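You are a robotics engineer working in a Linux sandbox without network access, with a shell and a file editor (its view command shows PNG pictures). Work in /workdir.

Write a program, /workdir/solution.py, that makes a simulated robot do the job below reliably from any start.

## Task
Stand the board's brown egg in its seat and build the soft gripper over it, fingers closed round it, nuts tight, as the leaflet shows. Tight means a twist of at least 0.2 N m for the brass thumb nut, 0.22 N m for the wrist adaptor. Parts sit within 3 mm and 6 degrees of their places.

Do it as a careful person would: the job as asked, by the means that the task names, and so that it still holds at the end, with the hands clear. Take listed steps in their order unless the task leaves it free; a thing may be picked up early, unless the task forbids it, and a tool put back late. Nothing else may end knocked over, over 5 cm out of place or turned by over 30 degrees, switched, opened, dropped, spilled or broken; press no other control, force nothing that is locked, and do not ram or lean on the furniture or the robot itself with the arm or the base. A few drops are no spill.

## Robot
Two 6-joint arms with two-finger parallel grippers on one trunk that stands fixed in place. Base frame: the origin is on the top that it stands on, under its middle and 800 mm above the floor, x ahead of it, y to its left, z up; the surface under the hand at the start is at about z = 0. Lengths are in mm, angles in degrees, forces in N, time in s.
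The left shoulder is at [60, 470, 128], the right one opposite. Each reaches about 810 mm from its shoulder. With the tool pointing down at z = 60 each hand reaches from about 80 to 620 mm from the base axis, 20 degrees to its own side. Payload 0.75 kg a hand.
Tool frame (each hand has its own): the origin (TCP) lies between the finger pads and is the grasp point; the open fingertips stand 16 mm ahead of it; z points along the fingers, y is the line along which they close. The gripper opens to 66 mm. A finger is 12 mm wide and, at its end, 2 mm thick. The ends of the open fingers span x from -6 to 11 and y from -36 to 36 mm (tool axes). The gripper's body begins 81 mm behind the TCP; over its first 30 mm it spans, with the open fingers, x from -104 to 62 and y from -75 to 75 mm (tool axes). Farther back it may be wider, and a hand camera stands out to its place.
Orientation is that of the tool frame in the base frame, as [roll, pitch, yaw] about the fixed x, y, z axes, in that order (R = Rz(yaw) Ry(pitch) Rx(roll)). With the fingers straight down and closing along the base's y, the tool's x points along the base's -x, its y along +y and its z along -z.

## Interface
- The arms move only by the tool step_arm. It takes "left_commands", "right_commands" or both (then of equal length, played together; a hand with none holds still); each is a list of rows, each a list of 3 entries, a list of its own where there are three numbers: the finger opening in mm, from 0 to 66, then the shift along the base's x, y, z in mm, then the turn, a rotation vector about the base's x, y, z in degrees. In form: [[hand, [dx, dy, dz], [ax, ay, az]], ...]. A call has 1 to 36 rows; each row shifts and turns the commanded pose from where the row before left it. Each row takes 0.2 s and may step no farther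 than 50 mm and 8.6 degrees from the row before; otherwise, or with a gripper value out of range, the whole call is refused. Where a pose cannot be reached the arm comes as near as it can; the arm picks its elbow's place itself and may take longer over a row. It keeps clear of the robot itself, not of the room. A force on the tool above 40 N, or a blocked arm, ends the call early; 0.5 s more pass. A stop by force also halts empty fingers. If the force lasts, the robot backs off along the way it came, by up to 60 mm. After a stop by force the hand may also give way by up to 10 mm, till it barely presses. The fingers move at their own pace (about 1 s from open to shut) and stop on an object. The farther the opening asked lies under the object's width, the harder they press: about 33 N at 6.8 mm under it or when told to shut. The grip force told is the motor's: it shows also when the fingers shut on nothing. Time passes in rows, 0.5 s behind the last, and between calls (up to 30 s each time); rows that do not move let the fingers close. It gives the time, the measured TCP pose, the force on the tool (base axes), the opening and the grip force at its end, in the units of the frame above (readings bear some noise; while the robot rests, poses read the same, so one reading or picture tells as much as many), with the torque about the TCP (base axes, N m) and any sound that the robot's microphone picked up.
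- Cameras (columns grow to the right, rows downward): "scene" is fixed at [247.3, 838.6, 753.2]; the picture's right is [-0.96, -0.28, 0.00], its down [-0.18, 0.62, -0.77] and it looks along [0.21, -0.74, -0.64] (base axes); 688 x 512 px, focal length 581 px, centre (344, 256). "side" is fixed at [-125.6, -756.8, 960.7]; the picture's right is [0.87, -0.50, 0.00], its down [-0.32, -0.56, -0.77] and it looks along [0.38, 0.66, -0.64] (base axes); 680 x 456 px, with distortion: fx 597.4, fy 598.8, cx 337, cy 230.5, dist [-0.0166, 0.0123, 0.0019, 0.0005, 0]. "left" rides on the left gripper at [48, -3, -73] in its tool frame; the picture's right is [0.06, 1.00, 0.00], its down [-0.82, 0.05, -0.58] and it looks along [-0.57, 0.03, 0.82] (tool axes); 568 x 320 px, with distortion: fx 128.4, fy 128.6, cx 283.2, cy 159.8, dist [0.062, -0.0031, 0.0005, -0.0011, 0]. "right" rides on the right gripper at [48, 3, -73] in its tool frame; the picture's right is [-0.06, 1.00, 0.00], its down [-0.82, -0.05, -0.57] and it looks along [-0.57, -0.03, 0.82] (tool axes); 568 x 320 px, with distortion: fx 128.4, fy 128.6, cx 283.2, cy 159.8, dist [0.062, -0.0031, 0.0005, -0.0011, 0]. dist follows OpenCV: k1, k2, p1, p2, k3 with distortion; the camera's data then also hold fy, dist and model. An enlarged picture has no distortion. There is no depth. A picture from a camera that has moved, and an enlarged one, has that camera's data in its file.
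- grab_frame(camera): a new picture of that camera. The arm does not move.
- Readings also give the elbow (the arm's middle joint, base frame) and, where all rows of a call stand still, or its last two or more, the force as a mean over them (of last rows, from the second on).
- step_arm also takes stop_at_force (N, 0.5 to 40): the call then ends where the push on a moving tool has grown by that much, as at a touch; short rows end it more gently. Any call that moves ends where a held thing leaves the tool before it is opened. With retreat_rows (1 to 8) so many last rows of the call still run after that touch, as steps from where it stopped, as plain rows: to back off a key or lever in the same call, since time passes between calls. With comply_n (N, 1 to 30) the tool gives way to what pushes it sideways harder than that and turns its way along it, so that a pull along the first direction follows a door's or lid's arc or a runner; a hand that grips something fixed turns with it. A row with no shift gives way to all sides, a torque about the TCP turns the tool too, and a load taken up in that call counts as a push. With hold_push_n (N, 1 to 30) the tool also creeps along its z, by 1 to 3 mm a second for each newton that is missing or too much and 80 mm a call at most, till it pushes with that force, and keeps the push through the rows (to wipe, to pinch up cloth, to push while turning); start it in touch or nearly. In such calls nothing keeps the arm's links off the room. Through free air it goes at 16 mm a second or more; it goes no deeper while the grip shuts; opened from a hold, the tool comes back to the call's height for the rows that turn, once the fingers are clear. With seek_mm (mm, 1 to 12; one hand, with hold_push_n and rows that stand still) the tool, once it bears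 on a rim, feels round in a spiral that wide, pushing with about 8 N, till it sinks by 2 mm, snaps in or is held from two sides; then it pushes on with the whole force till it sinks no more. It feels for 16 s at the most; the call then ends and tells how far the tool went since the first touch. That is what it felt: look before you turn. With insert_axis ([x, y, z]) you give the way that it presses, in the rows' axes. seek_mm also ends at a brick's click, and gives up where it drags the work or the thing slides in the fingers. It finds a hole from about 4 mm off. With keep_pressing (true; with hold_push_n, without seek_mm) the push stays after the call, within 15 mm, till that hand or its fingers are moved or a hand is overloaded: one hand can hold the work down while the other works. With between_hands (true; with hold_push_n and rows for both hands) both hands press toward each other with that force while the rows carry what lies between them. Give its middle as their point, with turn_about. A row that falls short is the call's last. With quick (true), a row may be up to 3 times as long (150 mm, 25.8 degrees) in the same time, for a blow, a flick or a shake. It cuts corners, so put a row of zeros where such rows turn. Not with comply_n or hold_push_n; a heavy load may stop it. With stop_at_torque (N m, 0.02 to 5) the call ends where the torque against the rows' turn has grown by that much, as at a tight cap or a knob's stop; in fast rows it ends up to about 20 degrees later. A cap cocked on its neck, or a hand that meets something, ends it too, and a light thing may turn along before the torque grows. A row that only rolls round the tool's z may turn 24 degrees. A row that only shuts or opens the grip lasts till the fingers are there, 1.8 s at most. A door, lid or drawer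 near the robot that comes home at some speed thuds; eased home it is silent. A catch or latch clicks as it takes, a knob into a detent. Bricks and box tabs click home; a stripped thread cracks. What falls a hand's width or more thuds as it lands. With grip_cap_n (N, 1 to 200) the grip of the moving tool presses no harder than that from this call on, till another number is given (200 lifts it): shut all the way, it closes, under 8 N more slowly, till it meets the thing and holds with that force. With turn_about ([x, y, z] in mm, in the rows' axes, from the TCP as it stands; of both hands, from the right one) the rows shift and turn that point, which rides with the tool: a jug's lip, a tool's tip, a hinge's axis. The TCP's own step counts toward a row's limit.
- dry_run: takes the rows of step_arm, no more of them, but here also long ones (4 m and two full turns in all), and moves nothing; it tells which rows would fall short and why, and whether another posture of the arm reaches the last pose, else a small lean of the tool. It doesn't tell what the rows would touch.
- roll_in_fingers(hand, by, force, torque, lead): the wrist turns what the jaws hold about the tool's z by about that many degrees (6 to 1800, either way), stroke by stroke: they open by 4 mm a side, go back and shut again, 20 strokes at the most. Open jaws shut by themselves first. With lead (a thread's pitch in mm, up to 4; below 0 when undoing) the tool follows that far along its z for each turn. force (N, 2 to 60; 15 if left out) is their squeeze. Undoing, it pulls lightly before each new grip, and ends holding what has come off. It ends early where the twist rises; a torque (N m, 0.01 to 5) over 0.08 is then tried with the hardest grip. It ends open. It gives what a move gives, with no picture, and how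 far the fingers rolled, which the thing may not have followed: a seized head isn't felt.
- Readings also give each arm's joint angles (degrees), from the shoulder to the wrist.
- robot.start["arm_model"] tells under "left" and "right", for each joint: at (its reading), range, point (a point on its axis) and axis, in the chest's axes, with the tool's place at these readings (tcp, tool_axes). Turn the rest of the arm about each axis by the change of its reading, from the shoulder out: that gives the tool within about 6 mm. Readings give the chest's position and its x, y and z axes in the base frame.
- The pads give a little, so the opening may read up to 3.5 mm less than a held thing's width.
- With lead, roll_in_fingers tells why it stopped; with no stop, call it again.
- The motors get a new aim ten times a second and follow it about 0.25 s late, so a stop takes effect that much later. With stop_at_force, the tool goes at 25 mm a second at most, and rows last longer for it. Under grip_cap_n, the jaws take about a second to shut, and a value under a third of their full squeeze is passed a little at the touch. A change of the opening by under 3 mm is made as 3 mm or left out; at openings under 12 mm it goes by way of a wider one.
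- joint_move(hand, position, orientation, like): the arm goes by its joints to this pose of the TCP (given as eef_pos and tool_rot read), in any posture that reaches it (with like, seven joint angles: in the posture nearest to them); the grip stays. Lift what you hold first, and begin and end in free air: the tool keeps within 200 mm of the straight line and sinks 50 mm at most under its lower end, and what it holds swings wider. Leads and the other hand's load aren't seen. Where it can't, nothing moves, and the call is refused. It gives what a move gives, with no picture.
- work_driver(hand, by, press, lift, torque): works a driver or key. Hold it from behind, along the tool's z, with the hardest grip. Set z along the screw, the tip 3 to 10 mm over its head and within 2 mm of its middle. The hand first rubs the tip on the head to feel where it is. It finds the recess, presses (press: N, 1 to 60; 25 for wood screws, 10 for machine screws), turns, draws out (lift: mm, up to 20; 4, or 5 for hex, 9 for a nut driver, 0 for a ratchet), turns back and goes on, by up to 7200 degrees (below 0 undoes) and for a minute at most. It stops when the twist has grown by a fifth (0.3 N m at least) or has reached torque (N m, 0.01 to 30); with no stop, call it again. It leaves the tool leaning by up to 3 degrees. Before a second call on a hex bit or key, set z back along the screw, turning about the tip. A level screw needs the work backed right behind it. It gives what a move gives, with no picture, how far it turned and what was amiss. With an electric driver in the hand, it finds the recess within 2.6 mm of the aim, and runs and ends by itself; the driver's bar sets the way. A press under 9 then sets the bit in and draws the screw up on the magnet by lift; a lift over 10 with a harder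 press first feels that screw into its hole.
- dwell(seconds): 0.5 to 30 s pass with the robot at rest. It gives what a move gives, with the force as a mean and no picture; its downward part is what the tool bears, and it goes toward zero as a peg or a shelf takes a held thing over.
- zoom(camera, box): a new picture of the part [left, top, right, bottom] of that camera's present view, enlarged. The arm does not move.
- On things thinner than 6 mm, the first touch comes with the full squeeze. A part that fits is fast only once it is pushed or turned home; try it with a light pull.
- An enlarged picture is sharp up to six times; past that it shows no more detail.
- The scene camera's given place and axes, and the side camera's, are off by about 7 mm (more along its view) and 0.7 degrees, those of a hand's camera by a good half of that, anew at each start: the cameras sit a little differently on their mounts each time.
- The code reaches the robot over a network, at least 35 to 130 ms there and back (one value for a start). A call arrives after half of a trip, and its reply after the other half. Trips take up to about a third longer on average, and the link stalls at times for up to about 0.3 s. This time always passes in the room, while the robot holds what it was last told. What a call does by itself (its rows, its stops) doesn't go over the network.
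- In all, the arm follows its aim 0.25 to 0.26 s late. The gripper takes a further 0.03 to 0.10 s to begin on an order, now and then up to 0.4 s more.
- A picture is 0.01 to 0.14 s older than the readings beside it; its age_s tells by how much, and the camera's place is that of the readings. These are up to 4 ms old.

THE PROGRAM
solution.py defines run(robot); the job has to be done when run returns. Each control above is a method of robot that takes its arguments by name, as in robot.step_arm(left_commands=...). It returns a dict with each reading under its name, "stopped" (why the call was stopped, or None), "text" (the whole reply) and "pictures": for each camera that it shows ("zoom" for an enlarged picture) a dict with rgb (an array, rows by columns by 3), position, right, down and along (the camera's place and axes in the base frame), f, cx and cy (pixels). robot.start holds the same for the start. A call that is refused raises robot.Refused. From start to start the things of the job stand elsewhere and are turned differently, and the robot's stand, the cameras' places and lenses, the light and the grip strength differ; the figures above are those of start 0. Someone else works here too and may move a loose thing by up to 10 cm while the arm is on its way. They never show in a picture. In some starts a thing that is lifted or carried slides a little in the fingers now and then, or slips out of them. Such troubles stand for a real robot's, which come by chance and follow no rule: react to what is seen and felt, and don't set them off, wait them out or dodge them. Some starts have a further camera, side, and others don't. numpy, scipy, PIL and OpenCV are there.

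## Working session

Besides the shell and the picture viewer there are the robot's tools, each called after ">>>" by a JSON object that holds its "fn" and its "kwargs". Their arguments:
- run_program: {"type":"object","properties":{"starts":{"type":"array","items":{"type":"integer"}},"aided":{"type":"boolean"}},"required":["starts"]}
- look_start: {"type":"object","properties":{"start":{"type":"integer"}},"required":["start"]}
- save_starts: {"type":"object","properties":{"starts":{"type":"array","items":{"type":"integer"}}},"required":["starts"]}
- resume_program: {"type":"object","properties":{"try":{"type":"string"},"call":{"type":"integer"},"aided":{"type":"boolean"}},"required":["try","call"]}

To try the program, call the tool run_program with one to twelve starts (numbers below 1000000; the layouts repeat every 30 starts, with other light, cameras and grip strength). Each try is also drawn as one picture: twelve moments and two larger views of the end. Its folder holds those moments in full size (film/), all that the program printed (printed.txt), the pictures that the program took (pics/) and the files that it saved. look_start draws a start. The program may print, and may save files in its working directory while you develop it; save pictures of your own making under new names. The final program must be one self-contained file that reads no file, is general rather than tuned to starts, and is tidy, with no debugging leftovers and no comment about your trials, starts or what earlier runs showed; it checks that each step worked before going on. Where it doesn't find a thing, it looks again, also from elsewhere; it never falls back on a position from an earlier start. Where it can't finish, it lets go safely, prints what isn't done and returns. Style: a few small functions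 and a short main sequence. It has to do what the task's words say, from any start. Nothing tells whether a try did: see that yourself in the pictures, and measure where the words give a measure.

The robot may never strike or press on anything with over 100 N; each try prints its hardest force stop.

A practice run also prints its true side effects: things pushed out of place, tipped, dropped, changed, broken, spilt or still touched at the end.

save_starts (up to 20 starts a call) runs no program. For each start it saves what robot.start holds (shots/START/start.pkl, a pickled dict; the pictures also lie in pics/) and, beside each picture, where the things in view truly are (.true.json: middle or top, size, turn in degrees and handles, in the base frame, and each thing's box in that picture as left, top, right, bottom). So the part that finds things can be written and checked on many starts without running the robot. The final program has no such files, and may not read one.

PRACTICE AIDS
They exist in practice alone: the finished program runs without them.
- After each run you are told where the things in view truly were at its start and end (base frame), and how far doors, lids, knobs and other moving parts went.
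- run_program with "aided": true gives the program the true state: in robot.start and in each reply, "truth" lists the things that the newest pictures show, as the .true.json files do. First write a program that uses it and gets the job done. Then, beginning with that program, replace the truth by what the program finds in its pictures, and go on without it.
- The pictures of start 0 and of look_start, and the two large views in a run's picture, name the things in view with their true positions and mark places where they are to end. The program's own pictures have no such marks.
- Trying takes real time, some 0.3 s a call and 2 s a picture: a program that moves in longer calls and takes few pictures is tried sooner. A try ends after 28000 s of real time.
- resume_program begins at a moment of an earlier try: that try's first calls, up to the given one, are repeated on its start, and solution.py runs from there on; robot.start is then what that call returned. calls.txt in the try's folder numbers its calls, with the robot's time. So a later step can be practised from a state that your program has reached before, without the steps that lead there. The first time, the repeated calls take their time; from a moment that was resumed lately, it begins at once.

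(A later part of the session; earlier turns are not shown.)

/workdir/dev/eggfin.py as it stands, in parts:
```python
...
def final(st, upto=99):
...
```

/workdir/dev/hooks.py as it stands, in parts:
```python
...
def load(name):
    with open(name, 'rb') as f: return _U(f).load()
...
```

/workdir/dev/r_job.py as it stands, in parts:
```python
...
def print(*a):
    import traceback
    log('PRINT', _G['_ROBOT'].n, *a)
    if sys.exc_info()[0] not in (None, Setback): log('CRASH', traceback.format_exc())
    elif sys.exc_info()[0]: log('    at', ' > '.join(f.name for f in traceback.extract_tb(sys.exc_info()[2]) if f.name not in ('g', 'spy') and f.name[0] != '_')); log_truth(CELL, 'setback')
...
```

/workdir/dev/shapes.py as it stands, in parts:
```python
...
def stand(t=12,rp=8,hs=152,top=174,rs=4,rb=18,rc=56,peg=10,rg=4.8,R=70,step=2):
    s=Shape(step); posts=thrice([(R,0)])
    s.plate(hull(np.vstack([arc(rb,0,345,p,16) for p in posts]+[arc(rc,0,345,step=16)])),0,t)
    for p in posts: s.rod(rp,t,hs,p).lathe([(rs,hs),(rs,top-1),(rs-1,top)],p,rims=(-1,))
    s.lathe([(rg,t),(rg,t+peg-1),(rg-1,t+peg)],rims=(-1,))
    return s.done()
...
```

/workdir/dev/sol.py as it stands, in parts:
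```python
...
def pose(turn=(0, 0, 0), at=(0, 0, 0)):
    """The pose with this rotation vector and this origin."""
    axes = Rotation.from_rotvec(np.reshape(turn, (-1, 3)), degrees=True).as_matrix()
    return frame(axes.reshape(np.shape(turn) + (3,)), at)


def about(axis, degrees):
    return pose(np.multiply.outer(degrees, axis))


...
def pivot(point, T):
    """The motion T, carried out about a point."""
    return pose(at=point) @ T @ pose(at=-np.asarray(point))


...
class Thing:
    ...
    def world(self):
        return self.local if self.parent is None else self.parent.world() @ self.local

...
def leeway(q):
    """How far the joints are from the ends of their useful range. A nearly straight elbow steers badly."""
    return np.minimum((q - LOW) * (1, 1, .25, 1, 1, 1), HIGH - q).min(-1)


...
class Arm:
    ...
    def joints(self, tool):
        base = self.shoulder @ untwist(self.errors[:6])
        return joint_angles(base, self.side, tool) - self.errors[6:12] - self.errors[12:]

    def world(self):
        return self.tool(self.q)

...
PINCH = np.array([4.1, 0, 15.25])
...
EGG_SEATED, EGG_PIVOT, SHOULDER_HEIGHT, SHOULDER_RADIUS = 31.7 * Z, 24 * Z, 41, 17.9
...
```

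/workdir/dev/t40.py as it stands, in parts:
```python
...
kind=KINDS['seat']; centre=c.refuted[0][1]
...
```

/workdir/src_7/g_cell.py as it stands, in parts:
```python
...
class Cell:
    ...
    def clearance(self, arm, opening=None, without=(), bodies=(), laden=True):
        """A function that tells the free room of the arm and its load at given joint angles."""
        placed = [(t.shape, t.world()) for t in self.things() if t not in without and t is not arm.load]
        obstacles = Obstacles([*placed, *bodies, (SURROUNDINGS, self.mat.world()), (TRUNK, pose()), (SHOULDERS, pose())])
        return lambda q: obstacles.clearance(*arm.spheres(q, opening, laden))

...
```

```bash
cd /workdir; ls dev; cat dev/sum.sh; grep -n "def log_truth" -A25 dev/hooks.py; grep -h "EGG" runs/054_start173/log.txt | head -20
```

```text
__pycache__
base.py
brute.py
cams006.pkl
config.py
config_049.py
diag.py
diag2.py
diag3.py
drawn.py
early.py
eggcage.py
eggfin.py
eggrep.py
eggrep2.py
eggroute.py
fit005.pkl
hooks.py
id17.pkl
kin.py
mo.py
mock.py
mont.py
o0.txt
o1.txt
pic.py
planall.py
planf.py
planfin.py
plot.py
prof.py
r_exp.py
r_flip.py
r_hand.py
r_job.py
r_look.py
r_noise.py
r_sag.py
r_survey.py
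resume.txt
seqs.pkl
sfit.py
shapes.py
sol.py
sum.sh
t1.py
t10.py
t11.py
t12.py
t13.py
t14.py
t15.py
t16.py
t17.py
t18.py
t19.py
t2.py
t20.py
t21.py
t22.py
t23.py
t24.py
t25.py
t26.py
t27.py
t28.py
t29.py
t3.py
t4.py
t40.py
t41.py
t5.py
t50.py
t51.py
t52.py
t53.py
t54.py
t55.py
t6.py
t60.py
t7.py
t8.py
t9.py
tab.py
tints.pkl
truth.py
v1.py
v2.py
v3.py
v4.py
vis.py
for d in /workdir/runs/$1*; do echo "== $(basename $d)"; grep -E "^(FIT|PRINT|FAILED|ENDED|TIME|CRASH|   STOP)" $d/log.txt | sed 's/Once more: //; s/^FIT //; s/^PRINT/!/' | cut -c1-110 | tr '\n' ';'; echo; grep CHECKPOINT $d/log.txt | tail -1; done
250:def log_truth(cell, tag='', only=None):
251-    things = cell.robot.__dict__.get('truth')
252-    if not things: return
253-    if isinstance(things, dict): things = things.get('things', [])
254-    things = [t for t in things if t.get('name') in _JOB]; o = cell.stand.world()[:3, 3] * (1, 1, 0)
255-    for t in things:
256-        if t['name'] == 'trial stand': o = (np.array(t['centre']) - move(about(Z, t['yaw']), 16 * X)) * (1, 1, 0)
257-    log('    TRUTH', tag, '; '.join('%s %s y%d t%d' % (_JOB[t['name']], (np.array(t['centre']) - o * (t['name'] != 'trial stand')).round().astype(int).tolist(), t['yaw'], t.get('tilt', 0)) for t in things if norm((np.array(t['centre']) - o)[:2]) < 110 or _JOB[t['name']] == only))
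258-_inspect2, _confirm2, _pinch = sits_right, confirm, pinch
259-def sits_right(cell, part):
260-    try: return _inspect2(cell, part)
261-    finally: log_truth(cell, 'inspect')
262-_lead, _bearing = Arm.lead, Arm.bearing
263-def _spied_lead(s, held, goals, *a, **k):
264-    seen = []
265-    s.bearing = lambda axis: seen.append(_bearing(s, axis)) or seen[-1]
266-    try: return _lead(s, held, goals, *a, **k)
267-    finally:
268-        del s.bearing
269-        if max(seen, default=0) > 5: log('    lead', s.robot.n, s.name, 'bearing', np.array(seen), 'F', s.force, 'q', s.q)
270-Arm.lead = _spied_lead
271-def pinch(part, arm, grip, *a):
272-    n = arm.robot.n
273-    try: return _pinch(part, arm, grip, *a)
274-    finally:
275-        if not a: log('    pinch %d-%d' % (n, arm.robot.n), arm.error(inv(grip), part.world()), 'w %.1f' % arm.width, 'q', arm.q)
   EGG 142 t 199 step_arm tilt 16 [271.0, 191.0, 74.0] -89.0
   EGG 143 t 200 step_arm tilt 17 [261.0, 188.0, 93.0] -89.0
   EGG 144 t 200 zoom tilt 16 [261.0, 187.0, 92.0] -89.0
   EGG 148 t 206 step_arm tilt 15 [346.0, -53.0, 109.0] -135.0
   EGG 157 t 211 step_arm tilt 4 [360.0, -51.0, 83.0] -135.0
   EGG 158 t 212 step_arm tilt 3 [359.0, -51.0, 86.0] -135.0
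   EGG 184 t 230 step_arm tilt 4 [360.0, -50.0, 83.0] -136.0
   EGG 230 t 275 step_arm tilt 1 [361.0, -50.0, 90.0] -136.0
   EGG 243 t 282 step_arm tilt 2 [359.0, -51.0, 88.0] -135.0
   EGG 252 t 288 step_arm tilt 3 [360.0, -52.0, 83.0] -135.0
   EGG 339 t 389 step_arm tilt 4 [360.0, -51.0, 83.0] -135.0
   EGG 381 t 438 step_arm tilt 1 [359.0, -51.0, 88.0] -135.0
   EGG 389 t 442 step_arm tilt 2 [360.0, -51.0, 90.0] -135.0
   EGG 400 t 449 step_arm tilt 3 [360.0, -50.0, 83.0] -135.0
   EGG 475 t 526 step_arm tilt 4 [360.0, -50.0, 83.0] -136.0
   EGG 513 t 551 step_arm tilt 5 [360.0, -52.0, 83.0] -136.0
   EGG 621 t 635 step_arm tilt 6 [359.0, -52.0, 83.0] -136.0
   EGG 728 t 720 step_arm tilt 7 [359.0, -51.0, 83.0] -136.0
   EGG 823 t 809 step_arm tilt 8 [359.0, -51.0, 83.0] -136.0
   EGG 891 t 884 step_arm tilt 9 [359.0, -51.0, 83.0] -136.0
```

```bash
cd /workdir; for d in runs/054_start* runs/050_start* runs/052_start* runs/053_start*; do [ -f $d/log.txt ] && echo "$(basename $d): $(grep -h '   EGG' $d/log.txt | awk '{ if ($10+0<86 && $10+0>80) printf "%s:%s ", $4, $7}')"; done | cut -c1-330; grep -n "EGG" dev/hooks.py | head; python3 - <<'E'
import json,glob
f=sorted(glob.glob('/workdir/shots/0/*.true.json')+glob.glob('/workdir/shots/0/*/*.true.json'))[0]
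d=json.load(open(f))
t=d if isinstance(d,list) else d.get('things',d)
for x in t:
    if 'egg' in x['name']: print(x)
E
```

```text
054_start150: 203:2 218:3 306:4 351:3 353:1 
054_start151: 269:1 270:2 273:1 276:2 388:3 389:2 396:4 399:5 442:3 443:1 556:2 784:4 790:2 
054_start154: 270:2 316:3 407:1 410:1 413:2 415:3 538:3 540:4 550:5 588:6 663:7 772:8 779:9 865:10 882:11 1054:12 1102:13 
054_start162: 181:1 223:2 328:0 418:3 570:4 727:5 807:6 884:7 977:8 
054_start163: 270:2 400:1 401:0 551:1 693:2 794:3 887:4 1072:5 1197:6 
054_start165: 197:2 223:2 226:3 227:4 264:3 296:0 367:1 520:0 585:1 
054_start166: 175:2 298:1 
054_start167: 269:1 282:0 284:1 693:3 914:4 
054_start170: 240:2 276:13 336:2 458:3 461:2 507:1 657:2 665:6 668:5 668:3 672:13 874:14 
054_start173: 211:4 230:4 288:3 389:4 449:3 526:4 551:5 635:6 720:7 809:8 884:9 960:10 1043:11 
054_start174: 229:5 279:2 280:1 436:2 494:2 531:3 604:4 637:5 678:6 702:7 712:8 716:7 716:8 754:9 825:10 842:11 844:13 845:11 
054_start176: 193:5 223:2 330:3 343:4 413:3 434:2 516:3 542:4 562:5 580:5 585:6 617:9 621:7 721:7 935:8 935:9 938:10 944:8 1198:9 
050_start133: 365:0 366:1 371:2 532:3 613:4 659:5 734:6 771:7 791:8 806:9 826:10 844:11 885:12 962:13 1515:12 1905:13 1914:12 1948:13 1963:12 
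050_start136: 236:3 299:4 404:5 427:6 452:7 469:8 492:9 522:10 545:11 577:12 642:13 685:14 1306:13 1312:14 1383:13 1384:12 2329:11 2329:9 2330:8 2331:5 2333:3 2335:4 2348:5 2349:6 2349:7 2393:6 2394:5 2394:3 2397:4 2411:5 2413:6 2459:4 2460:1 2473:2 2474:3 2475:4 2526:3 2529:4 2531:5 2546:6 2603:4 2605:3 2620:2 2621:4 
050_start137: 220:107 226:89 293:0 296:1 337:2 369:3 546:4 572:5 600:6 625:7 646:8 667:9 684:10 697:11 712:12 730:13 763:14 925:15 1122:16 1125:15 1208:16 1209:15 1229:16 1232:15 1333:16 1336:15 1418:16 1421:17 1424:16 1424:15 1469:16 1471:15 1516:16 1519:15 1545:16 
050_start138: 188:5 211:1 213:0 387:1 584:2 741:3 816:4 1139:5 1431:4 1431:5 
050_start139: 207:5 237:3 371:4 451:5 488:6 522:7 557:8 578:9 600:10 623:11 727:12 840:13 843:12 857:13 1749:12 1751:13 
050_start140: 195:8 319:2 452:3 536:4 586:5 631:6 661:7 710:8 803:9 850:10 984:11 1168:12 1261:13 1467:14 1468:15 1476:13 1588:14 1952:13 1954:14 2419:15 2423:14 2565:12 2566:10 2568:9 2571:10 2583:9 2651:7 2652:5 2664:4 2666:6 2666:8 2730:7 2730:5 2731:3 2735:4 2750:7 2820:3 2822:2 2836:5 2837:7 2901:6 2902:5 2902:4 2903:5 2904
050_start141: 201:11 202:10 214:1 288:2 396:3 451:4 487:5 518:6 1942:5 2051:4 2053:10 2056:9 2068:8 2070:7 2122:5 2123:4 2125:3 2138:4 2140:8 2181:7 2182:5 2183:4 2199:3 2201:6 2202:8 2202:9 2242:7 2243:5 2244:4 2245:3 2246:2 2260:3 2262:7 2263:8 2299:7 2300:5 2313:4 2315:7 2357:5 2358:3 2359:2 2360:3 2375:6 2376:7 2417:4 2418:3
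050_start142: 238:2 309:3 433:4 456:5 804:6 2456:5 2458:3 2474:4 2475:5 2536:4 2538:2 2539:4 2541:3 2557:2 2558:1 2559:2 
050_start143: 210:2 372:3 416:4 447:5 483:6 544:5 
050_start144: 234:6 300:7 386:8 424:9 446:10 471:11 493:12 1419:13 1420:12 1843:11 1844:12 2540:11 2541:10 2554:8 2556:9 2605:8 2606:9 2670:8 2672:6 2673:7 2687:8 2689:9 2736:8 2736:7 2737:6 2738:5 2739:4 2742:3 2757:0 
050_start146: 201:11 201:10 226:4 230:5 501:6 504:5 666:6 
050_start147: 239:1 242:2 296:3 384:4 407:5 431:6 459:7 484:8 520:9 543:10 580:11 669:12 1204:13 1206:12 
60:                        _G['_TILT'] = t.get('tilt', 0); log('   EGG', s.n, 't %.0f' % s.time, k, 'tilt', _G['_TILT'], t['centre'], t['yaw'])
{'name': 'egg seat', 'centre': [219.0, 205.0, 18.0], 'size': [36.0, 36.0, 28.0], 'yaw': 95.0, 'tilt': 83, 'foot_top_z': [-7.0, 43.0], 'box': [302, 30, 326, 55]}
{'name': 'test egg', 'centre': [342.0, 362.0, 51.0], 'size': [43.0, 43.0, 57.0], 'yaw': 94.0, 'tilt': 0, 'foot_top_z': [23.0, 80.0], 'box': [364, 113, 394, 135]}
```

```bash
cd /workdir; cat src/e_arm.py src/f_space.py
```

```text
# -------------------------------------------------------------------------------------------------- arms

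UPPER_ARM, FOREARM, WRIST, BEND, STRETCHED = 305.9, 300.0, 199.8, 11.31, 603.7
LOW, HIGH = np.array([-100, -95, 23, -168, 14, -168]), np.array([100, 66, 165, 168, 121, 168])
FRICTION = np.array([.22, .55, .45, .12, .15, .22])
STIFFNESS = np.array([.8, 2, 1.4, .5, .5, .3])
PLAY = np.array([.05, .06, .1, .12, .12, .15])
WIDEST = 66
ROUGHLY = np.array([1, 1, 1, 1.5, 1.5, 1.5])
HAND = Shape().block(rect(-22, 26, -76, 76), -100, -76).block(rect(-112, -30, -22, 22), -135, -90)
HAND = HAND.block(rect(24, 62, -10, 10), -100, -75).block(rect(-32, 32, -32, 32), -225, -100).done()
LINK = Shape().block(rect(-34, 34, -34, 34), -25, 320).done()


def spin(axis, degrees):
    """Like about(), for the y or z axis, and quicker."""
    i, j = (2, 0) if axis is Y else (0, 1)
    T = np.tile(np.eye(4), np.shape(degrees) + (1, 1))
    T[..., i, i] = T[..., j, j] = np.cos(np.radians(degrees))
    T[..., j, i] = np.sin(np.radians(degrees))
    T[..., i, j] = -T[..., j, i]
    return T


def links(base, side, q):
    """The frames of upper arm, forearm and tool at the joint angles q."""
    q1, q2, q3, q4, q5, q6 = np.moveaxis(q, -1, 0)
    upper = base @ spin(Z, side * q1) @ spin(Y, q2 + BEND)
    fore = upper @ along(Z, UPPER_ARM) @ spin(Y, q3 - BEND)
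    wrist = fore @ along(Z, FOREARM) @ spin(Z, side * q4) @ spin(Y, q5) @ spin(Z, side * q6)
    return upper, fore, wrist @ along(Z, WRIST)


def joint_angles(base, side, tool):
    """The joint angles for a pose of the tool, with the elbow up and the wrist bent forward."""
    tool = inv(base) @ tool
    x, y, z = np.moveaxis(move(tool, -WRIST * Z), -1, 0)
    cos = (x * x + y * y + z * z - UPPER_ARM ** 2 - FOREARM ** 2) / (2 * UPPER_ARM * FOREARM)
    elbow = np.arccos(np.clip(cos, -1, 1))
    lean = np.arctan2(np.hypot(x, y), z) - np.arctan2(FOREARM * np.sin(elbow), UPPER_ARM + FOREARM * np.cos(elbow))
    waist, lean, elbow = np.degrees([np.arctan2(y, x), lean, elbow])
    R = spin(Y, -lean - elbow) @ spin(Z, -waist) @ tool
    roll, pitch, turn = np.degrees([np.arctan2(R[..., 1, 2], R[..., 0, 2]), np.arccos(R[..., 2, 2].clip(-1, 1)),
                                    np.arctan2(R[..., 2, 1], -R[..., 2, 0])])
    return np.stack([side * waist, lean - BEND, elbow + BEND, side * roll, pitch, side * turn], -1)


def steps_between(a, b):
    """The shifts and turns, in the base's axes, that lead from the poses a to the poses b."""
    return np.concatenate([b[..., :3, 3] - a[..., :3, 3], twist(b @ inv(a))[..., 3:]], -1)


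def leeway(q):
    """How far the joints are from the ends of their useful range. A nearly straight elbow steers badly."""
    return np.minimum((q - LOW) * (1, 1, .25, 1, 1, 1), HIGH - q).min(-1)


@lru_cache(64)
def hand_spheres(opening):
    """Spheres that cover the hand, as x, y, z and radius in the tool frame."""
    finger = [(x, y, z, 0) for z in (15.5, 11, 6, 0, -7, -15) for y in (.1 * (15.5 - z), 2 + .44 * (15.5 - z))
              for x in np.linspace(-.8 - .36 * (15.5 - z), 9 + .22 * (15.5 - z), 3 + (z < 8) + (z < -3))]
    finger += [(x, y, z, r) for y, z, r, xs in ((12, -24, 9, (-8, 1, 11)), (15, -37, 11, (-12, 1, 13)),
                                                (16, -53, 13, (-16, 1, 18)), (16, -70, 13, (-9, 9))) for x in xs]
    fingers = [(x, side * (y + opening / 2), z, r) for x, y, z, r in finger for side in (1, -1)]
    rail = [(x, y, z, 7) for x, z in ((-24, -97), (-13, -87), (13, -87), (24, -97)) for y in np.linspace(-69, 69, 13)]
    rail += [(x, y, z, 0) for x, z in ((-30, -96), (-19, -81), (19, -81), (30, -96)) for y in (-75, 75)]
    cameras = [(x, y, z, 13.5) for x, z in ((-96, -111), (-78, -119)) for y in (-10, 10)]
    cameras += [(x, y, z, 2) for x, z in ((-109, -116), (-101, -97), (-64, -114)) for y in (-19, 19)]
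    body = [(53, -83, 12.5), (35, -84, 7), (-33, -94, 11), (-52, -125, 13), (-24, -120, 21), (-2, -120, 20),
            (0, -160, 36), (0, -200, 40)]
    return np.array(fingers + rail + cameras + [(x, 0, z, r) for x, z, r in body])


class Arm:
    """One arm: its motors' angles, and the errors that tell where its tool truly is."""

    def __init__(self, robot, name):
        self.robot, self.name, self.side = robot, name, 1 if name == 'right' else -1
        chest = frame(np.array(robot.start['chest axes']).T, robot.start['chest position'])
        self.shoulder = pose(at=move(chest, np.array(robot.start['arm_model'][name]['point'][1])))
        self.errors = np.zeros(18)  # the shoulder's twist, the joints' offsets, the joints' passing play
        self.parent, self.span, self.load, self.moored = None, slice(0), None, False
        self.travel, self.opening, self.girth, self.snaps, self.q = 0, WIDEST, 0, 0, np.zeros(6)
        self.read(robot.start)

    def read(self, reply):
        axes = Rotation.from_euler('xyz', reply[self.name + '_tool_rot'], degrees=True).as_matrix()
        self.reading = frame(axes, reply[self.name + '_eef_pos'])
        before, self.q = self.q, joint_angles(self.shoulder, self.side, self.reading)
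        self.travel += abs(self.q - before).sum()
        self.width = float(np.clip(reply[self.name + '_grip_width'], 0, WIDEST))
        self.snaps += 'snap' in str(reply.get('heard'))
        self.force = np.array(reply[self.name + '_wrist_force'])
        self.torque = np.array(reply[self.name + '_wrist_torque'])
        wrists = self.tool(self.q + .01 * np.eye(7, 6, -1)) @ along(Z, -WRIST)
        torques = steps_between(wrists[0], wrists[1:]) / .01 @ np.r_[np.degrees(self.force) / 1000, self.torque]
        if not self.moored:  # the forces read falsely while the hand grips something that is screwed down
            self.lag = np.clip(.3 * np.tanh((self.q - before) / .3) * FRICTION - torques / STIFFNESS, -FRICTION, FRICTION)

    def frames(self, q, errors=None):
        errors = self.errors if errors is None else errors
        return links(self.shoulder @ untwist(errors[..., :6]), self.side, q + errors[..., 6:12] + errors[..., 12:])

    def tool(self, q):
        return self.frames(q)[2]

    def joints(self, tool):
        base = self.shoulder @ untwist(self.errors[:6])
        return joint_angles(base, self.side, tool) - self.errors[6:12] - self.errors[12:]

    def world(self):
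        return self.tool(self.q)

    def slope(self):
        return twist(inv(self.world()) @ self.frames(self.q, self.errors + .01 * np.eye(18))[2]).T / .01

    def nudge(self, step):
        self.errors = self.errors + step

    def bodies(self):
        upper, fore, tool = self.frames(self.q)
        return [(jaws_shape(round(self.width)), tool), (HAND, tool), (LINK, fore), (LINK, upper)]

    def spheres(self, q, opening=None, laden=True):
        """Centres and radii of spheres that cover the arm and its load at each of the joint angles q."""
        _, fore, tool = self.frames(q)
        hand = hand_spheres(round(self.width if opening is None else opening))
        if laden and self.load is not None:
            hand = np.r_[hand, np.pad(move(self.load.local, self.load.shape.points), ((0, 0), (0, 1)))]
        centres = np.concatenate([move(tool, hand[:, :3]), move(fore, np.outer(range(0, 300, 50), Z))], -2)
        return centres, np.r_[hand[:, 3], [42] * 6]

    def play(self, steps, rest=0, **options):
        """Runs rows of shift and turn, and then some still rows. Tells why they were stopped, if at all."""
        splits = 1 + (norm(steps.reshape(-1, 2, 3), axis=2) / (49, 25 if 'quick' in options else 8.5)).max(1).astype(int)
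        steps = np.pad(np.repeat(steps / splits[:, None], splits, 0), ((0, rest), (0, 0)))
        rows = [[float(self.opening), step[:3].tolist(), step[3:].tolist()] for step in steps]
        for first in range(0, len(rows), 36):
            reply = self.robot.step_arm(**{self.name + '_commands': rows[first:first + 36]}, **options)
            self.read(reply)
            if reply['stopped']:
                break
        if reply[self.name + '_joint angles'][3] < BEND:
            self.bend_elbow(reply[self.name + '_tool_rot'])
        return reply['stopped']

    def bend_elbow(self, orientation):
        """Brings back an elbow that has passed through straight. Rows would leave it on the wrong side."""
        position = self.reading[:3, 3] + 5 * Z + 4 * unit(self.shoulder[:3, 3] - move(self.reading, -WRIST * Z))
        self.read(self.robot.joint_move(hand=self.name, position=position.tolist(), orientation=list(orientation),
                                        like=np.insert(self.q, 2, 0).tolist()))

    def follow(self, path, lags, **options):
        """Runs through joint angles, a row each, aiming past them by the lags and by the sag under gravity."""
        _, fore, tool = links(self.shoulder, self.side, path[:, None] + .01 * np.eye(7, 6, -1))
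        heights = .05 * fore[..., 2, 3] + .145 * move(tool, -96 * Z)[..., 2]
        aims = links(self.shoulder, self.side, path + lags + (heights[:, 1:] - heights[:, :1]) / .01 / STIFFNESS)[2]
        self.lag = lags[-1]
        return self.play(steps_between(aims[:-1], aims[1:]), **options)

    def send(self, path, **options):
        """Runs along a path of joint angles, and pushes each joint through its friction."""
        path, lags = np.r_[[self.q], path], [self.lag]
        for step in np.diff(path, axis=0):
            lags.append(np.clip(lags[-1] + step * FRICTION / .15, -FRICTION, FRICTION))
        return self.follow(path, lags, **options)

    def set_jaws(self, opening, squeeze=None):
        self.opening, self.moored = min(opening, WIDEST), False
        self.play(np.zeros((0, 6)), rest=1, **({} if squeeze is None else {'grip_cap_n': squeeze}))

    def gripping(self):
        """Whether the jaws are still kept apart by what they closed on."""
        return bool(self.width > .7 * self.girth - 3)

    def push(self, axis, force, rest, **options):
        return self.play(np.zeros((0, 6)), rest, hold_push_n=force, insert_axis=axis.tolist(), **options)

    def press(self, axis, force):
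        """Creeps along an axis till the tool pushes with this force and gets no farther."""
        for _ in range(6):
            before = self.world()
            if self.push(axis, force, 6) or (self.world() - before)[:3, 3] @ axis < .4:
                break

    def ease(self, axis):
        """Takes off a push, which would otherwise stay."""
        for _ in range(3):
            if self.bearing(axis) > 3:
                self.push(axis, 1, 12)

    def feel(self, axis, force, width):
        """Feels round on a rim for the opening."""
        self.push(axis, force, 2, seek_mm=width)

    def bearing(self, axis):
        """The force with which the tool bears on something along an axis, beyond the joints' friction."""
        rates = self.joints(pose(at=axis) @ self.world()) - self.q
        return -self.force @ axis - 1000 * np.radians(abs(rates)) @ (FRICTION * STIFFNESS)

    def error(self, held, goal):
        return twist(inv(goal) @ self.world() @ held)

    def correct(self, held, goal, tolerance, **options):
        """One small step that brings a frame held by the tool near its goal, in spite of friction and scatter."""
        rng, probes = np.random.default_rng(0), self.tool(self.q + .01 * np.eye(6))
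        error = self.error(held, goal) / tolerance
        effect = (twist(inv(goal) @ probes @ held) / tolerance - error) / .01
        forward = steps_between(self.world(), probes) / .01
        best, scatter = -error @ np.linalg.solve(effect, forward), rng.normal(size=(32, 1, 6))
        longest = max(3, norm(best[:3]))
        lags = (self.lag + .3 * FRICTION * rng.normal(size=scatter.shape)).clip(-FRICTION, FRICTION)
        for size in (1.5, .7, .3):
            steps = best + size * rng.normal(size=(200, 6)) * (1, 1, 1, .2, .2, .2)
            steps[::2, 3:] = 0
            steps *= np.minimum(1, longest / norm(steps[:, :3], axis=1))[:, None]
            sizes = norm(steps.reshape(-1, 2, 3), axis=2)
            sizes = np.minimum(.8 * sizes, (.35, .27) + sizes * (.12, 0)).repeat(3, 1)
            pushes = (steps + sizes * scatter) @ np.linalg.inv(forward)
            moves = pushes + .8 * (lags - (lags + pushes).clip(-FRICTION, FRICTION))
            best = steps[np.hypot(.8, norm(error + moves @ effect, axis=2)).mean(0).argmin()]
        return self.play(best[None], **options)

    def reachable(self, tool):
        """This pose of the tool, leaned about the fingertips if the elbow would be all but straight in it."""
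        wrist = move(tool, -WRIST * Z) - self.shoulder[:3, 3] - self.errors[:3]
        axis = np.cross(tool[:3, 2], unit(wrist))
        lean = np.degrees(max(norm(wrist) - STRETCHED, 0) / (WRIST + 15) / (axis @ axis + .01))
        return pivot(move(tool, 15 * Z), pose(lean * axis)) @ tool

    def lead(self, held, goals, tolerance=ROUGHLY):
        """Takes a held frame through poses that lie close together. It gives up where it meets resistance."""
        for goal in goals:
            goal = self.reachable(goal @ inv(held)) @ held
            way = unit((goal - self.world() @ held)[:3, 3])
            if self.correct(held, goal, tolerance) or self.bearing(way) > 11:
                self.ease(way)
                raise Setback(f'the {self.name} hand met something')

    def settle(self, held, goal, tolerance, tries=10):
        """Brings a held frame within the tolerance of its goal, as far as it can."""
        for _ in range(tries):
            if abs(self.error(held, goal) / tolerance).max() > 1:
                self.lead(held, [goal], tolerance)

    def glide(self, held, start, goal, stride=12):
        """Leads a held frame along a straight way."""
        way = twist(inv(start) @ goal)
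        count = int(max(norm(way[:3]) / stride, norm(way[3:]) / 5)) + 1
        self.lead(held, start @ untwist(np.outer(np.arange(1, count + 1) / count, way)))

    def near(self, q):
        return norm(self.error(pose(), self.tool(q)) / np.repeat((16, 4), 3)) < 1

    def paced(self, waypoints, speed):
        """Joint angles through the waypoints, a row apart at this speed, starting and ending softly."""
        waypoints = np.r_[[self.q], np.reshape(waypoints, (-1, 6))]
        fine = np.concatenate([np.linspace(a, b, 12, endpoint=False) for a, b in zip(waypoints, waypoints[1:])]
                              + [waypoints[-1:]])
        tools = self.tool(fine)
        steps = twist(inv(tools[:-1]) @ tools[1:])
        rows = np.max([norm(steps[:, :3], axis=1) / (.2 * speed), norm(steps[:, 3:], axis=1) / min(6.5, speed / 12),
                       abs(np.diff(fine, axis=0)).max(1) / 12], axis=0)
        rows = np.r_[0, np.cumsum(rows + 1e-9)]
        count = int(np.ceil(rows[-1]))
        pace = np.r_[.4, np.ones(count - 1), .6] if count > 2 else np.ones(count)
        marks = np.cumsum(pace) / pace.sum() * rows[-1]
        return np.stack([np.interp(marks, rows, column) for column in fine.T], 1)


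# ------------------------------------------------------------------------------------------- free space

FAR = 25.0
SURROUNDINGS = Shape().block(rect(-900, 900, -1200, 1200), -200, -23)
SURROUNDINGS = SURROUNDINGS.block(rect(-250, 300, 420, 1000), -30, 70).block(rect(420, 800, -500, 700), -30, 300)
SURROUNDINGS = SURROUNDINGS.block(rect(-150, 300, -900, -420), -30, 30).done()
CEILING = Shape().block(rect(-320, 320, -420, 420), -30, 48).done()
TRUNK = Shape(9).rod(60, 0, 70, 'black').rod(35, 70, 700, 'black')
TRUNK = TRUNK.rod(110, 0, 90, 'black', (60, 470)).rod(110, 0, 90, 'black', (60, -470)).done()
SHOULDERS = Shape().block(arc(104, at=(60, 470)), 0, 200).block(arc(104, at=(60, -470)), 0, 200).done()


class Obstacles:
    """The convex solids of some placed shapes."""

    def __init__(self, bodies):
        self.solids = []
        for shape, T in bodies:
            for corners, faces in zip(shape.corners, shape.faces):
                corners = move(T, corners)
                self.solids.append((corners.min(0) - FAR, corners.max(0) + FAR, (faces @ inv(T)).astype('f')))

    def clearance(self, centres, radii):
        """The least gap of each set of spheres, up to FAR."""
        order = np.argsort((centres[..., 2] - radii).ravel())
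        points, radii = centres.reshape(-1, 3)[order].astype('f'), np.resize(radii, order.shape)[order].astype('f')
        (x, y, z), gaps = points.T.copy(), np.full(len(points), FAR)
        bottoms = z - radii
        for low, high, planes in self.solids:
            k = np.searchsorted(bottoms, high[2])
            near = np.flatnonzero((abs(x[:k] - (low[0] + high[0]) / 2) < (high[0] - low[0]) / 2 + radii[:k])
                                  & (abs(y[:k] - (low[1] + high[1]) / 2) < (high[1] - low[1]) / 2 + radii[:k]))
            if len(near):
                depth = (planes[:, :3] @ points[near].T + planes[:, 3:]).max(0)
                gaps[near] = np.minimum(gaps[near], depth - radii[near])
        gaps[order] = gaps.copy()
        return gaps.reshape(centres.shape[:-1]).min(-1, initial=FAR)


def effort(a, b):
    """About the seconds that an arm needs between two sets of joint angles."""
    return norm((a - b) / (25, 30, 40, 45, 40, 45), axis=-1)


def escape(arm, q, clearance, need, rng):
    """Joint angles in short steps from q into the open, each step to the roomiest pose nearby."""
    path, room = [q], clearance(q[None])[0]
    while len(path) < 20 and (room < need).any():
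        steps = unit(rng.normal(size=(160, 2, 3))) * rng.uniform((5, 0), (11, 3.5), (160, 2))[..., None]
        tools = arm.tool(path[-1]) @ pivot(-60 * Z, untwist(steps.reshape(-1, 6)))
        q = arm.joints(tools)
        rooms = clearance(q)
        worth = 2 * np.minimum(rooms[:, 0], 4) + .5 * np.minimum(rooms[:, 0], 22) + .3 * tools[:, 2, 3]
        best = np.argmax(worth + 2 * np.minimum(leeway(q), 3) + 3 * np.minimum(q[:, 2] - 22, 0))
        path.append(q[best])
        room = rooms[best]


def find_route(arm, goal, clearance, rng, margin=18):
    """Waypoints to the goal that keep clear by the margin, or by what the two ends allow. None if there are none.

    The clearance is twofold: from what is known to be there, and from the layer in which loose things lie.
    """
    ends = np.array([arm.q, goal])
    tools, spare = arm.tool(ends), np.minimum(clearance(ends), margin) - 1.5

    def free(a, b):
        q = np.linspace(a, b, int(effort(a, b) * 16) + 3)
        away = norm(arm.tool(q)[:, None, :3, 3] - tools[:, :3, 3], axis=-1, keepdims=True)
        return (clearance(q) >= np.minimum((spare + away * (.12, .45)).min(1), margin)).all()

    if free(*ends):
        return ends[1:]
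    raised = arm.joints(np.r_[combine(along(Z, [40, 90, 160]), tools), combine(tools, along(Z, [-40, -90]))])
    for count in (60, 240):
        between = ends[0] + rng.uniform(-.1, 1.1, (count, 6)) * (ends[1] - ends[0])
        nodes = np.r_[raised, between + rng.normal((0, -12, -5, 0, 0, 0), (10, 14, 16, 15, 15, 15), (count, 6))]
        nodes = nodes[leeway(nodes) > 0]
        nodes = np.r_[ends, nodes[clearance(nodes).min(1) > 0]]
        costs, checked = effort(nodes[:, None], nodes) + .3, set()
        while len(checked) < 3 * count:
            total, before = dijkstra(costs, indices=1, return_predecessors=True)
            if np.isinf(total[0]):
                break
            path = [0]
            while path[-1] != 1:
                path.append(before[path[-1]])
            for edge in zip(path, path[1:]):
                if edge not in checked and not free(*nodes[list(edge)]):
                    costs[edge] = costs[edge[::-1]] = np.inf
                checked.add(edge)
            if np.isfinite(costs[path[:-1], path[1:]]).all():
                return nodes[path[1:]]
```

```bash
cd /workdir; grep -n "EGG" src/b_shapes.py; grep -n "def clearance" -A22 src/g_cell.py; grep -n "FINGER" -B1 -A3 src/b_shapes.py | head -40; cat > dev/eggpin.py <<'E'
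from eggfin import *
rad = lambda h: np.interp(h, [26,30,34,38,42,46], [21.5,21.1,20.2,18.9,17.2,14.8])
for st in map(int, sys.argv[1:]):
    c = final(st); egg=[p for p in c.parts if p.kind.name=='egg' and p.placed][0]
    up = c.stand.world() @ pose(at=EGG_SEATED)
    for h, depth, op in ((36,-2,46),(36,-4,46),(40,0,44),(40,-2,44),(40,-4,44),(43,-2,42)):
        P=[(y0+dy,l*s) for y0 in range(0,360,60) for dy in (-10,-5,0,5,10) for s in (1,-1) for l in range(55,101,5)]
        G=np.array([about(Z,y)@pose((0,180-l,0),h*Z)@pose(at=depth*Z-PINCH) for y,l in P])
        def room(T):
            out=np.full((2,len(G)),-99.)
            for i,arm in enumerate(c.arms):
                q=arm.joints(T@G); ok=leeway(q)>1
                out[i,ok]=c.clearance(arm,op,[egg])(q[ok])
            return out
        r0=room(up); res=[]
        for az in range(0,360,45):
            T=up@pivot(EGG_PIVOT, pose(13*np.array([np.cos(np.radians(az)),np.sin(np.radians(az)),0])))
            r=np.minimum(r0,room(T)); i,k=np.unravel_index(r.argmax(),r.shape); res.append('%.1f(%d,%d,%d)'%(r.max(),i,*P[k]))
        print(st,(h,depth,op),'up %.1f'%r0.max(),*res,flush=True)
E
cd dev; export OMP_NUM_THREADS=1; python3 ../build.py; timeout 500 python3 eggpin.py 2 3 13
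```

```text
157:SPARE_EGG, BEHIND_RACK = (-61, 358), rect(124, 190, -290, -60)
158:BOARD_EDGE, MAT_EDGE, EGG_REST = rect(-115, 144.5, -300, 300), rect(-122, 298, -307, 404), (-80.3, 258)
164:    shape.circle(23, 14, (1, 1), EGG_REST).hole(19, 14, 1, EGG_REST)
166:        shape.block(np.r_[arc(23, a, a + 60), arc(21, a, a + 60, step=60)] + EGG_REST, 0, 14, 'metal')
241:EGG, PALM, MANIFOLD, FINGER = egg_shape(), palm_shape(), manifold_shape(), finger_shape()
113:    def clearance(self, arm, opening=None, without=(), bodies=(), laden=True):
114-        """A function that tells the free room of the arm and its load at given joint angles."""
115-        placed = [(t.shape, t.world()) for t in self.things() if t not in without and t is not arm.load]
116-        obstacles = Obstacles([*placed, *bodies, (SURROUNDINGS, self.mat.world()), (TRUNK, pose()), (SHOULDERS, pose())])
117-        return lambda q: obstacles.clearance(*arm.spheres(q, opening, laden))
118-
119-    def airspace(self, arm):
120-        """Like clearance, with the other arm as well, and with the height over the loose things beside it."""
121-        near, low = self.clearance(arm, bodies=self.other(arm).bodies()), Obstacles([(CEILING, self.mat.world())])
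122-        return lambda q: np.stack([near(q), low.clearance(*arm.spheres(q))], -1)
123-
124-    def travel(self, arm, goal, space):
125-        """Takes the arm swiftly round all obstacles to these joint angles. Tells whether it got there."""
126-        for _ in range(3):
127-            route = None if arm.near(goal) else find_route(arm, goal, space, self.chance)
128-            if route is not None and arm.send(arm.paced(route, 200), rest=1):
129-                raise Setback(f'the {arm.name} arm met something')
130-        return arm.near(goal)
131-
132-    def go(self, arm, goal):
133-        """Takes the arm to these joint angles, with the other arm out of the way. It creeps through tight places."""
134-        if goal is not PARKED:
135-            self.go(self.other(arm), PARKED)
240-STATION = add_stand(add_board(Shape(4))).plate(MAT_EDGE, -23, -8).done()
241:EGG, PALM, MANIFOLD, FINGER = egg_shape(), palm_shape(), manifold_shape(), finger_shape()
242-SEAT = Shape().rod(17.9, 0, 27.9, 'black').hole(16.5, 27.9, 1).hole(5.2, 0, -1).done()
243-SEAT_FOOT = Shape().block(arc(17.9), 0, 27.9).hole(5.2, 0, -1).done()
244-NUT = Shape(.7).rod(7.95, .2, 5.3, 'brass').rod(12.7, 5.3, 14.8, 'brass').hole(4.45, 14.8, 1).hole(4.45, .2, -1).done()
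2 (36, -2, 46) up 3.4 3.4(0,0,85) 3.4(0,240,85) 3.4(0,240,85) 2.9(0,240,75) 3.4(0,0,85) 3.4(0,240,85) 3.0(0,240,90) 3.3(0,0,80)
2 (36, -4, 46) up 4.9 4.7(0,0,90) 4.7(0,240,90) 4.9(0,240,80) 4.5(0,240,75) 4.7(0,0,90) 4.9(0,0,80) 4.5(0,0,75) 4.9(0,0,80)
2 (40, 0, 44) up 3.1 2.1(0,0,85) 1.5(0,240,85) 2.9(0,240,75) 3.1(0,240,70) 3.1(0,240,70) 3.1(0,0,70) 3.1(0,0,70) 3.1(0,0,70)
2 (40, -2, 44) up 4.2 3.9(0,0,85) 3.2(0,240,85) 4.2(0,240,75) 4.2(0,240,65) 4.2(0,240,65) 4.2(0,180,-65) 4.2(0,0,65) 4.2(0,180,-65)
2 (40, -4, 44) up 5.3 5.2(0,0,90) 4.8(0,240,90) 5.2(0,240,85) 5.3(0,240,65) 5.3(0,240,65) 5.3(0,180,-65) 5.3(0,0,65) 5.3(0,180,-65)
2 (43, -2, 42) up 5.6 4.0(0,175,-75) 3.8(0,245,80) 4.9(0,240,80) 5.6(0,240,65) 5.6(0,240,65) 5.4(0,180,-70) 5.6(0,0,65) 5.4(0,180,-70)
3 (36, -2, 46) up 3.4 3.0(0,0,80) 3.4(0,240,85) 3.4(0,240,85) 2.9(0,240,75) 3.3(0,240,80) 3.4(0,240,85) 3.0(0,240,90) 2.9(0,0,75)
3 (36, -4, 46) up 4.9 3.7(0,180,-75) 4.7(0,240,90) 4.9(0,240,80) 4.5(0,240,75) 4.5(0,240,75) 4.8(0,240,85) 4.2(0,240,90) 4.5(0,0,75)
3 (40, 0, 44) up 3.1 2.1(0,0,85) 1.5(0,240,85) 2.9(0,240,75) 3.1(0,240,70) 3.1(0,240,70) 3.1(0,0,70) 3.1(0,0,70) 3.1(0,0,70)
3 (40, -2, 44) up 4.2 3.9(0,0,85) 3.2(0,240,85) 4.2(0,240,75) 4.2(0,240,65) 4.2(0,240,65) 4.2(0,180,-65) 4.2(0,0,65) 4.2(0,180,-65)
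3 (40, -4, 44) up 5.3 4.7(0,0,85) 4.8(0,240,90) 5.2(0,240,85) 5.3(0,240,65) 5.3(0,240,65) 5.3(0,180,-65) 5.3(0,0,65) 5.3(0,180,-65)
3 (43, -2, 42) up 5.6 4.0(0,175,-75) 3.8(0,245,80) 4.9(0,240,80) 5.6(0,240,65) 5.6(0,240,65) 5.4(0,180,-70) 5.6(0,0,65) 5.4(0,180,-70)
13 (36, -2, 46) up 3.4 3.4(0,0,85) 3.4(0,240,85) 3.4(0,240,85) 2.9(0,240,75) 3.3(0,240,80) 3.4(0,240,85) 3.0(0,240,90) 3.3(0,0,80)
13 (36, -4, 46) up 4.9 4.7(0,0,85) 4.7(0,240,90) 4.9(0,240,80) 4.5(0,240,75) 4.5(0,240,75) 4.8(0,240,85) 4.5(0,0,75) 4.9(0,0,80)
13 (40, 0, 44) up 3.1 2.1(0,0,85) 1.5(0,240,85) 2.9(0,240,75) 3.1(0,240,70) 3.1(0,240,70) 3.1(0,180,-70) 3.1(0,0,70) 3.1(0,0,70)
13 (40, -2, 44) up 4.2 3.9(0,0,85) 3.2(0,240,85) 4.2(0,240,75) 4.2(0,240,65) 4.2(0,240,65) 4.2(0,180,-65) 4.2(0,0,65) 4.2(0,180,-65)
13 (40, -4, 44) up 5.3 5.2(0,0,90) 4.8(0,240,90) 5.2(0,240,85) 5.3(0,240,65) 5.3(0,240,65) 5.3(0,180,-65) 5.3(0,0,65) 5.3(0,180,-65)
13 (43, -2, 42) up 5.6 4.0(0,175,-75) 3.8(0,245,80) 4.9(0,240,80) 5.6(0,240,65) 5.6(0,240,65) 5.4(0,180,-70) 5.6(0,0,65) 5.4(0,180,-70)
```

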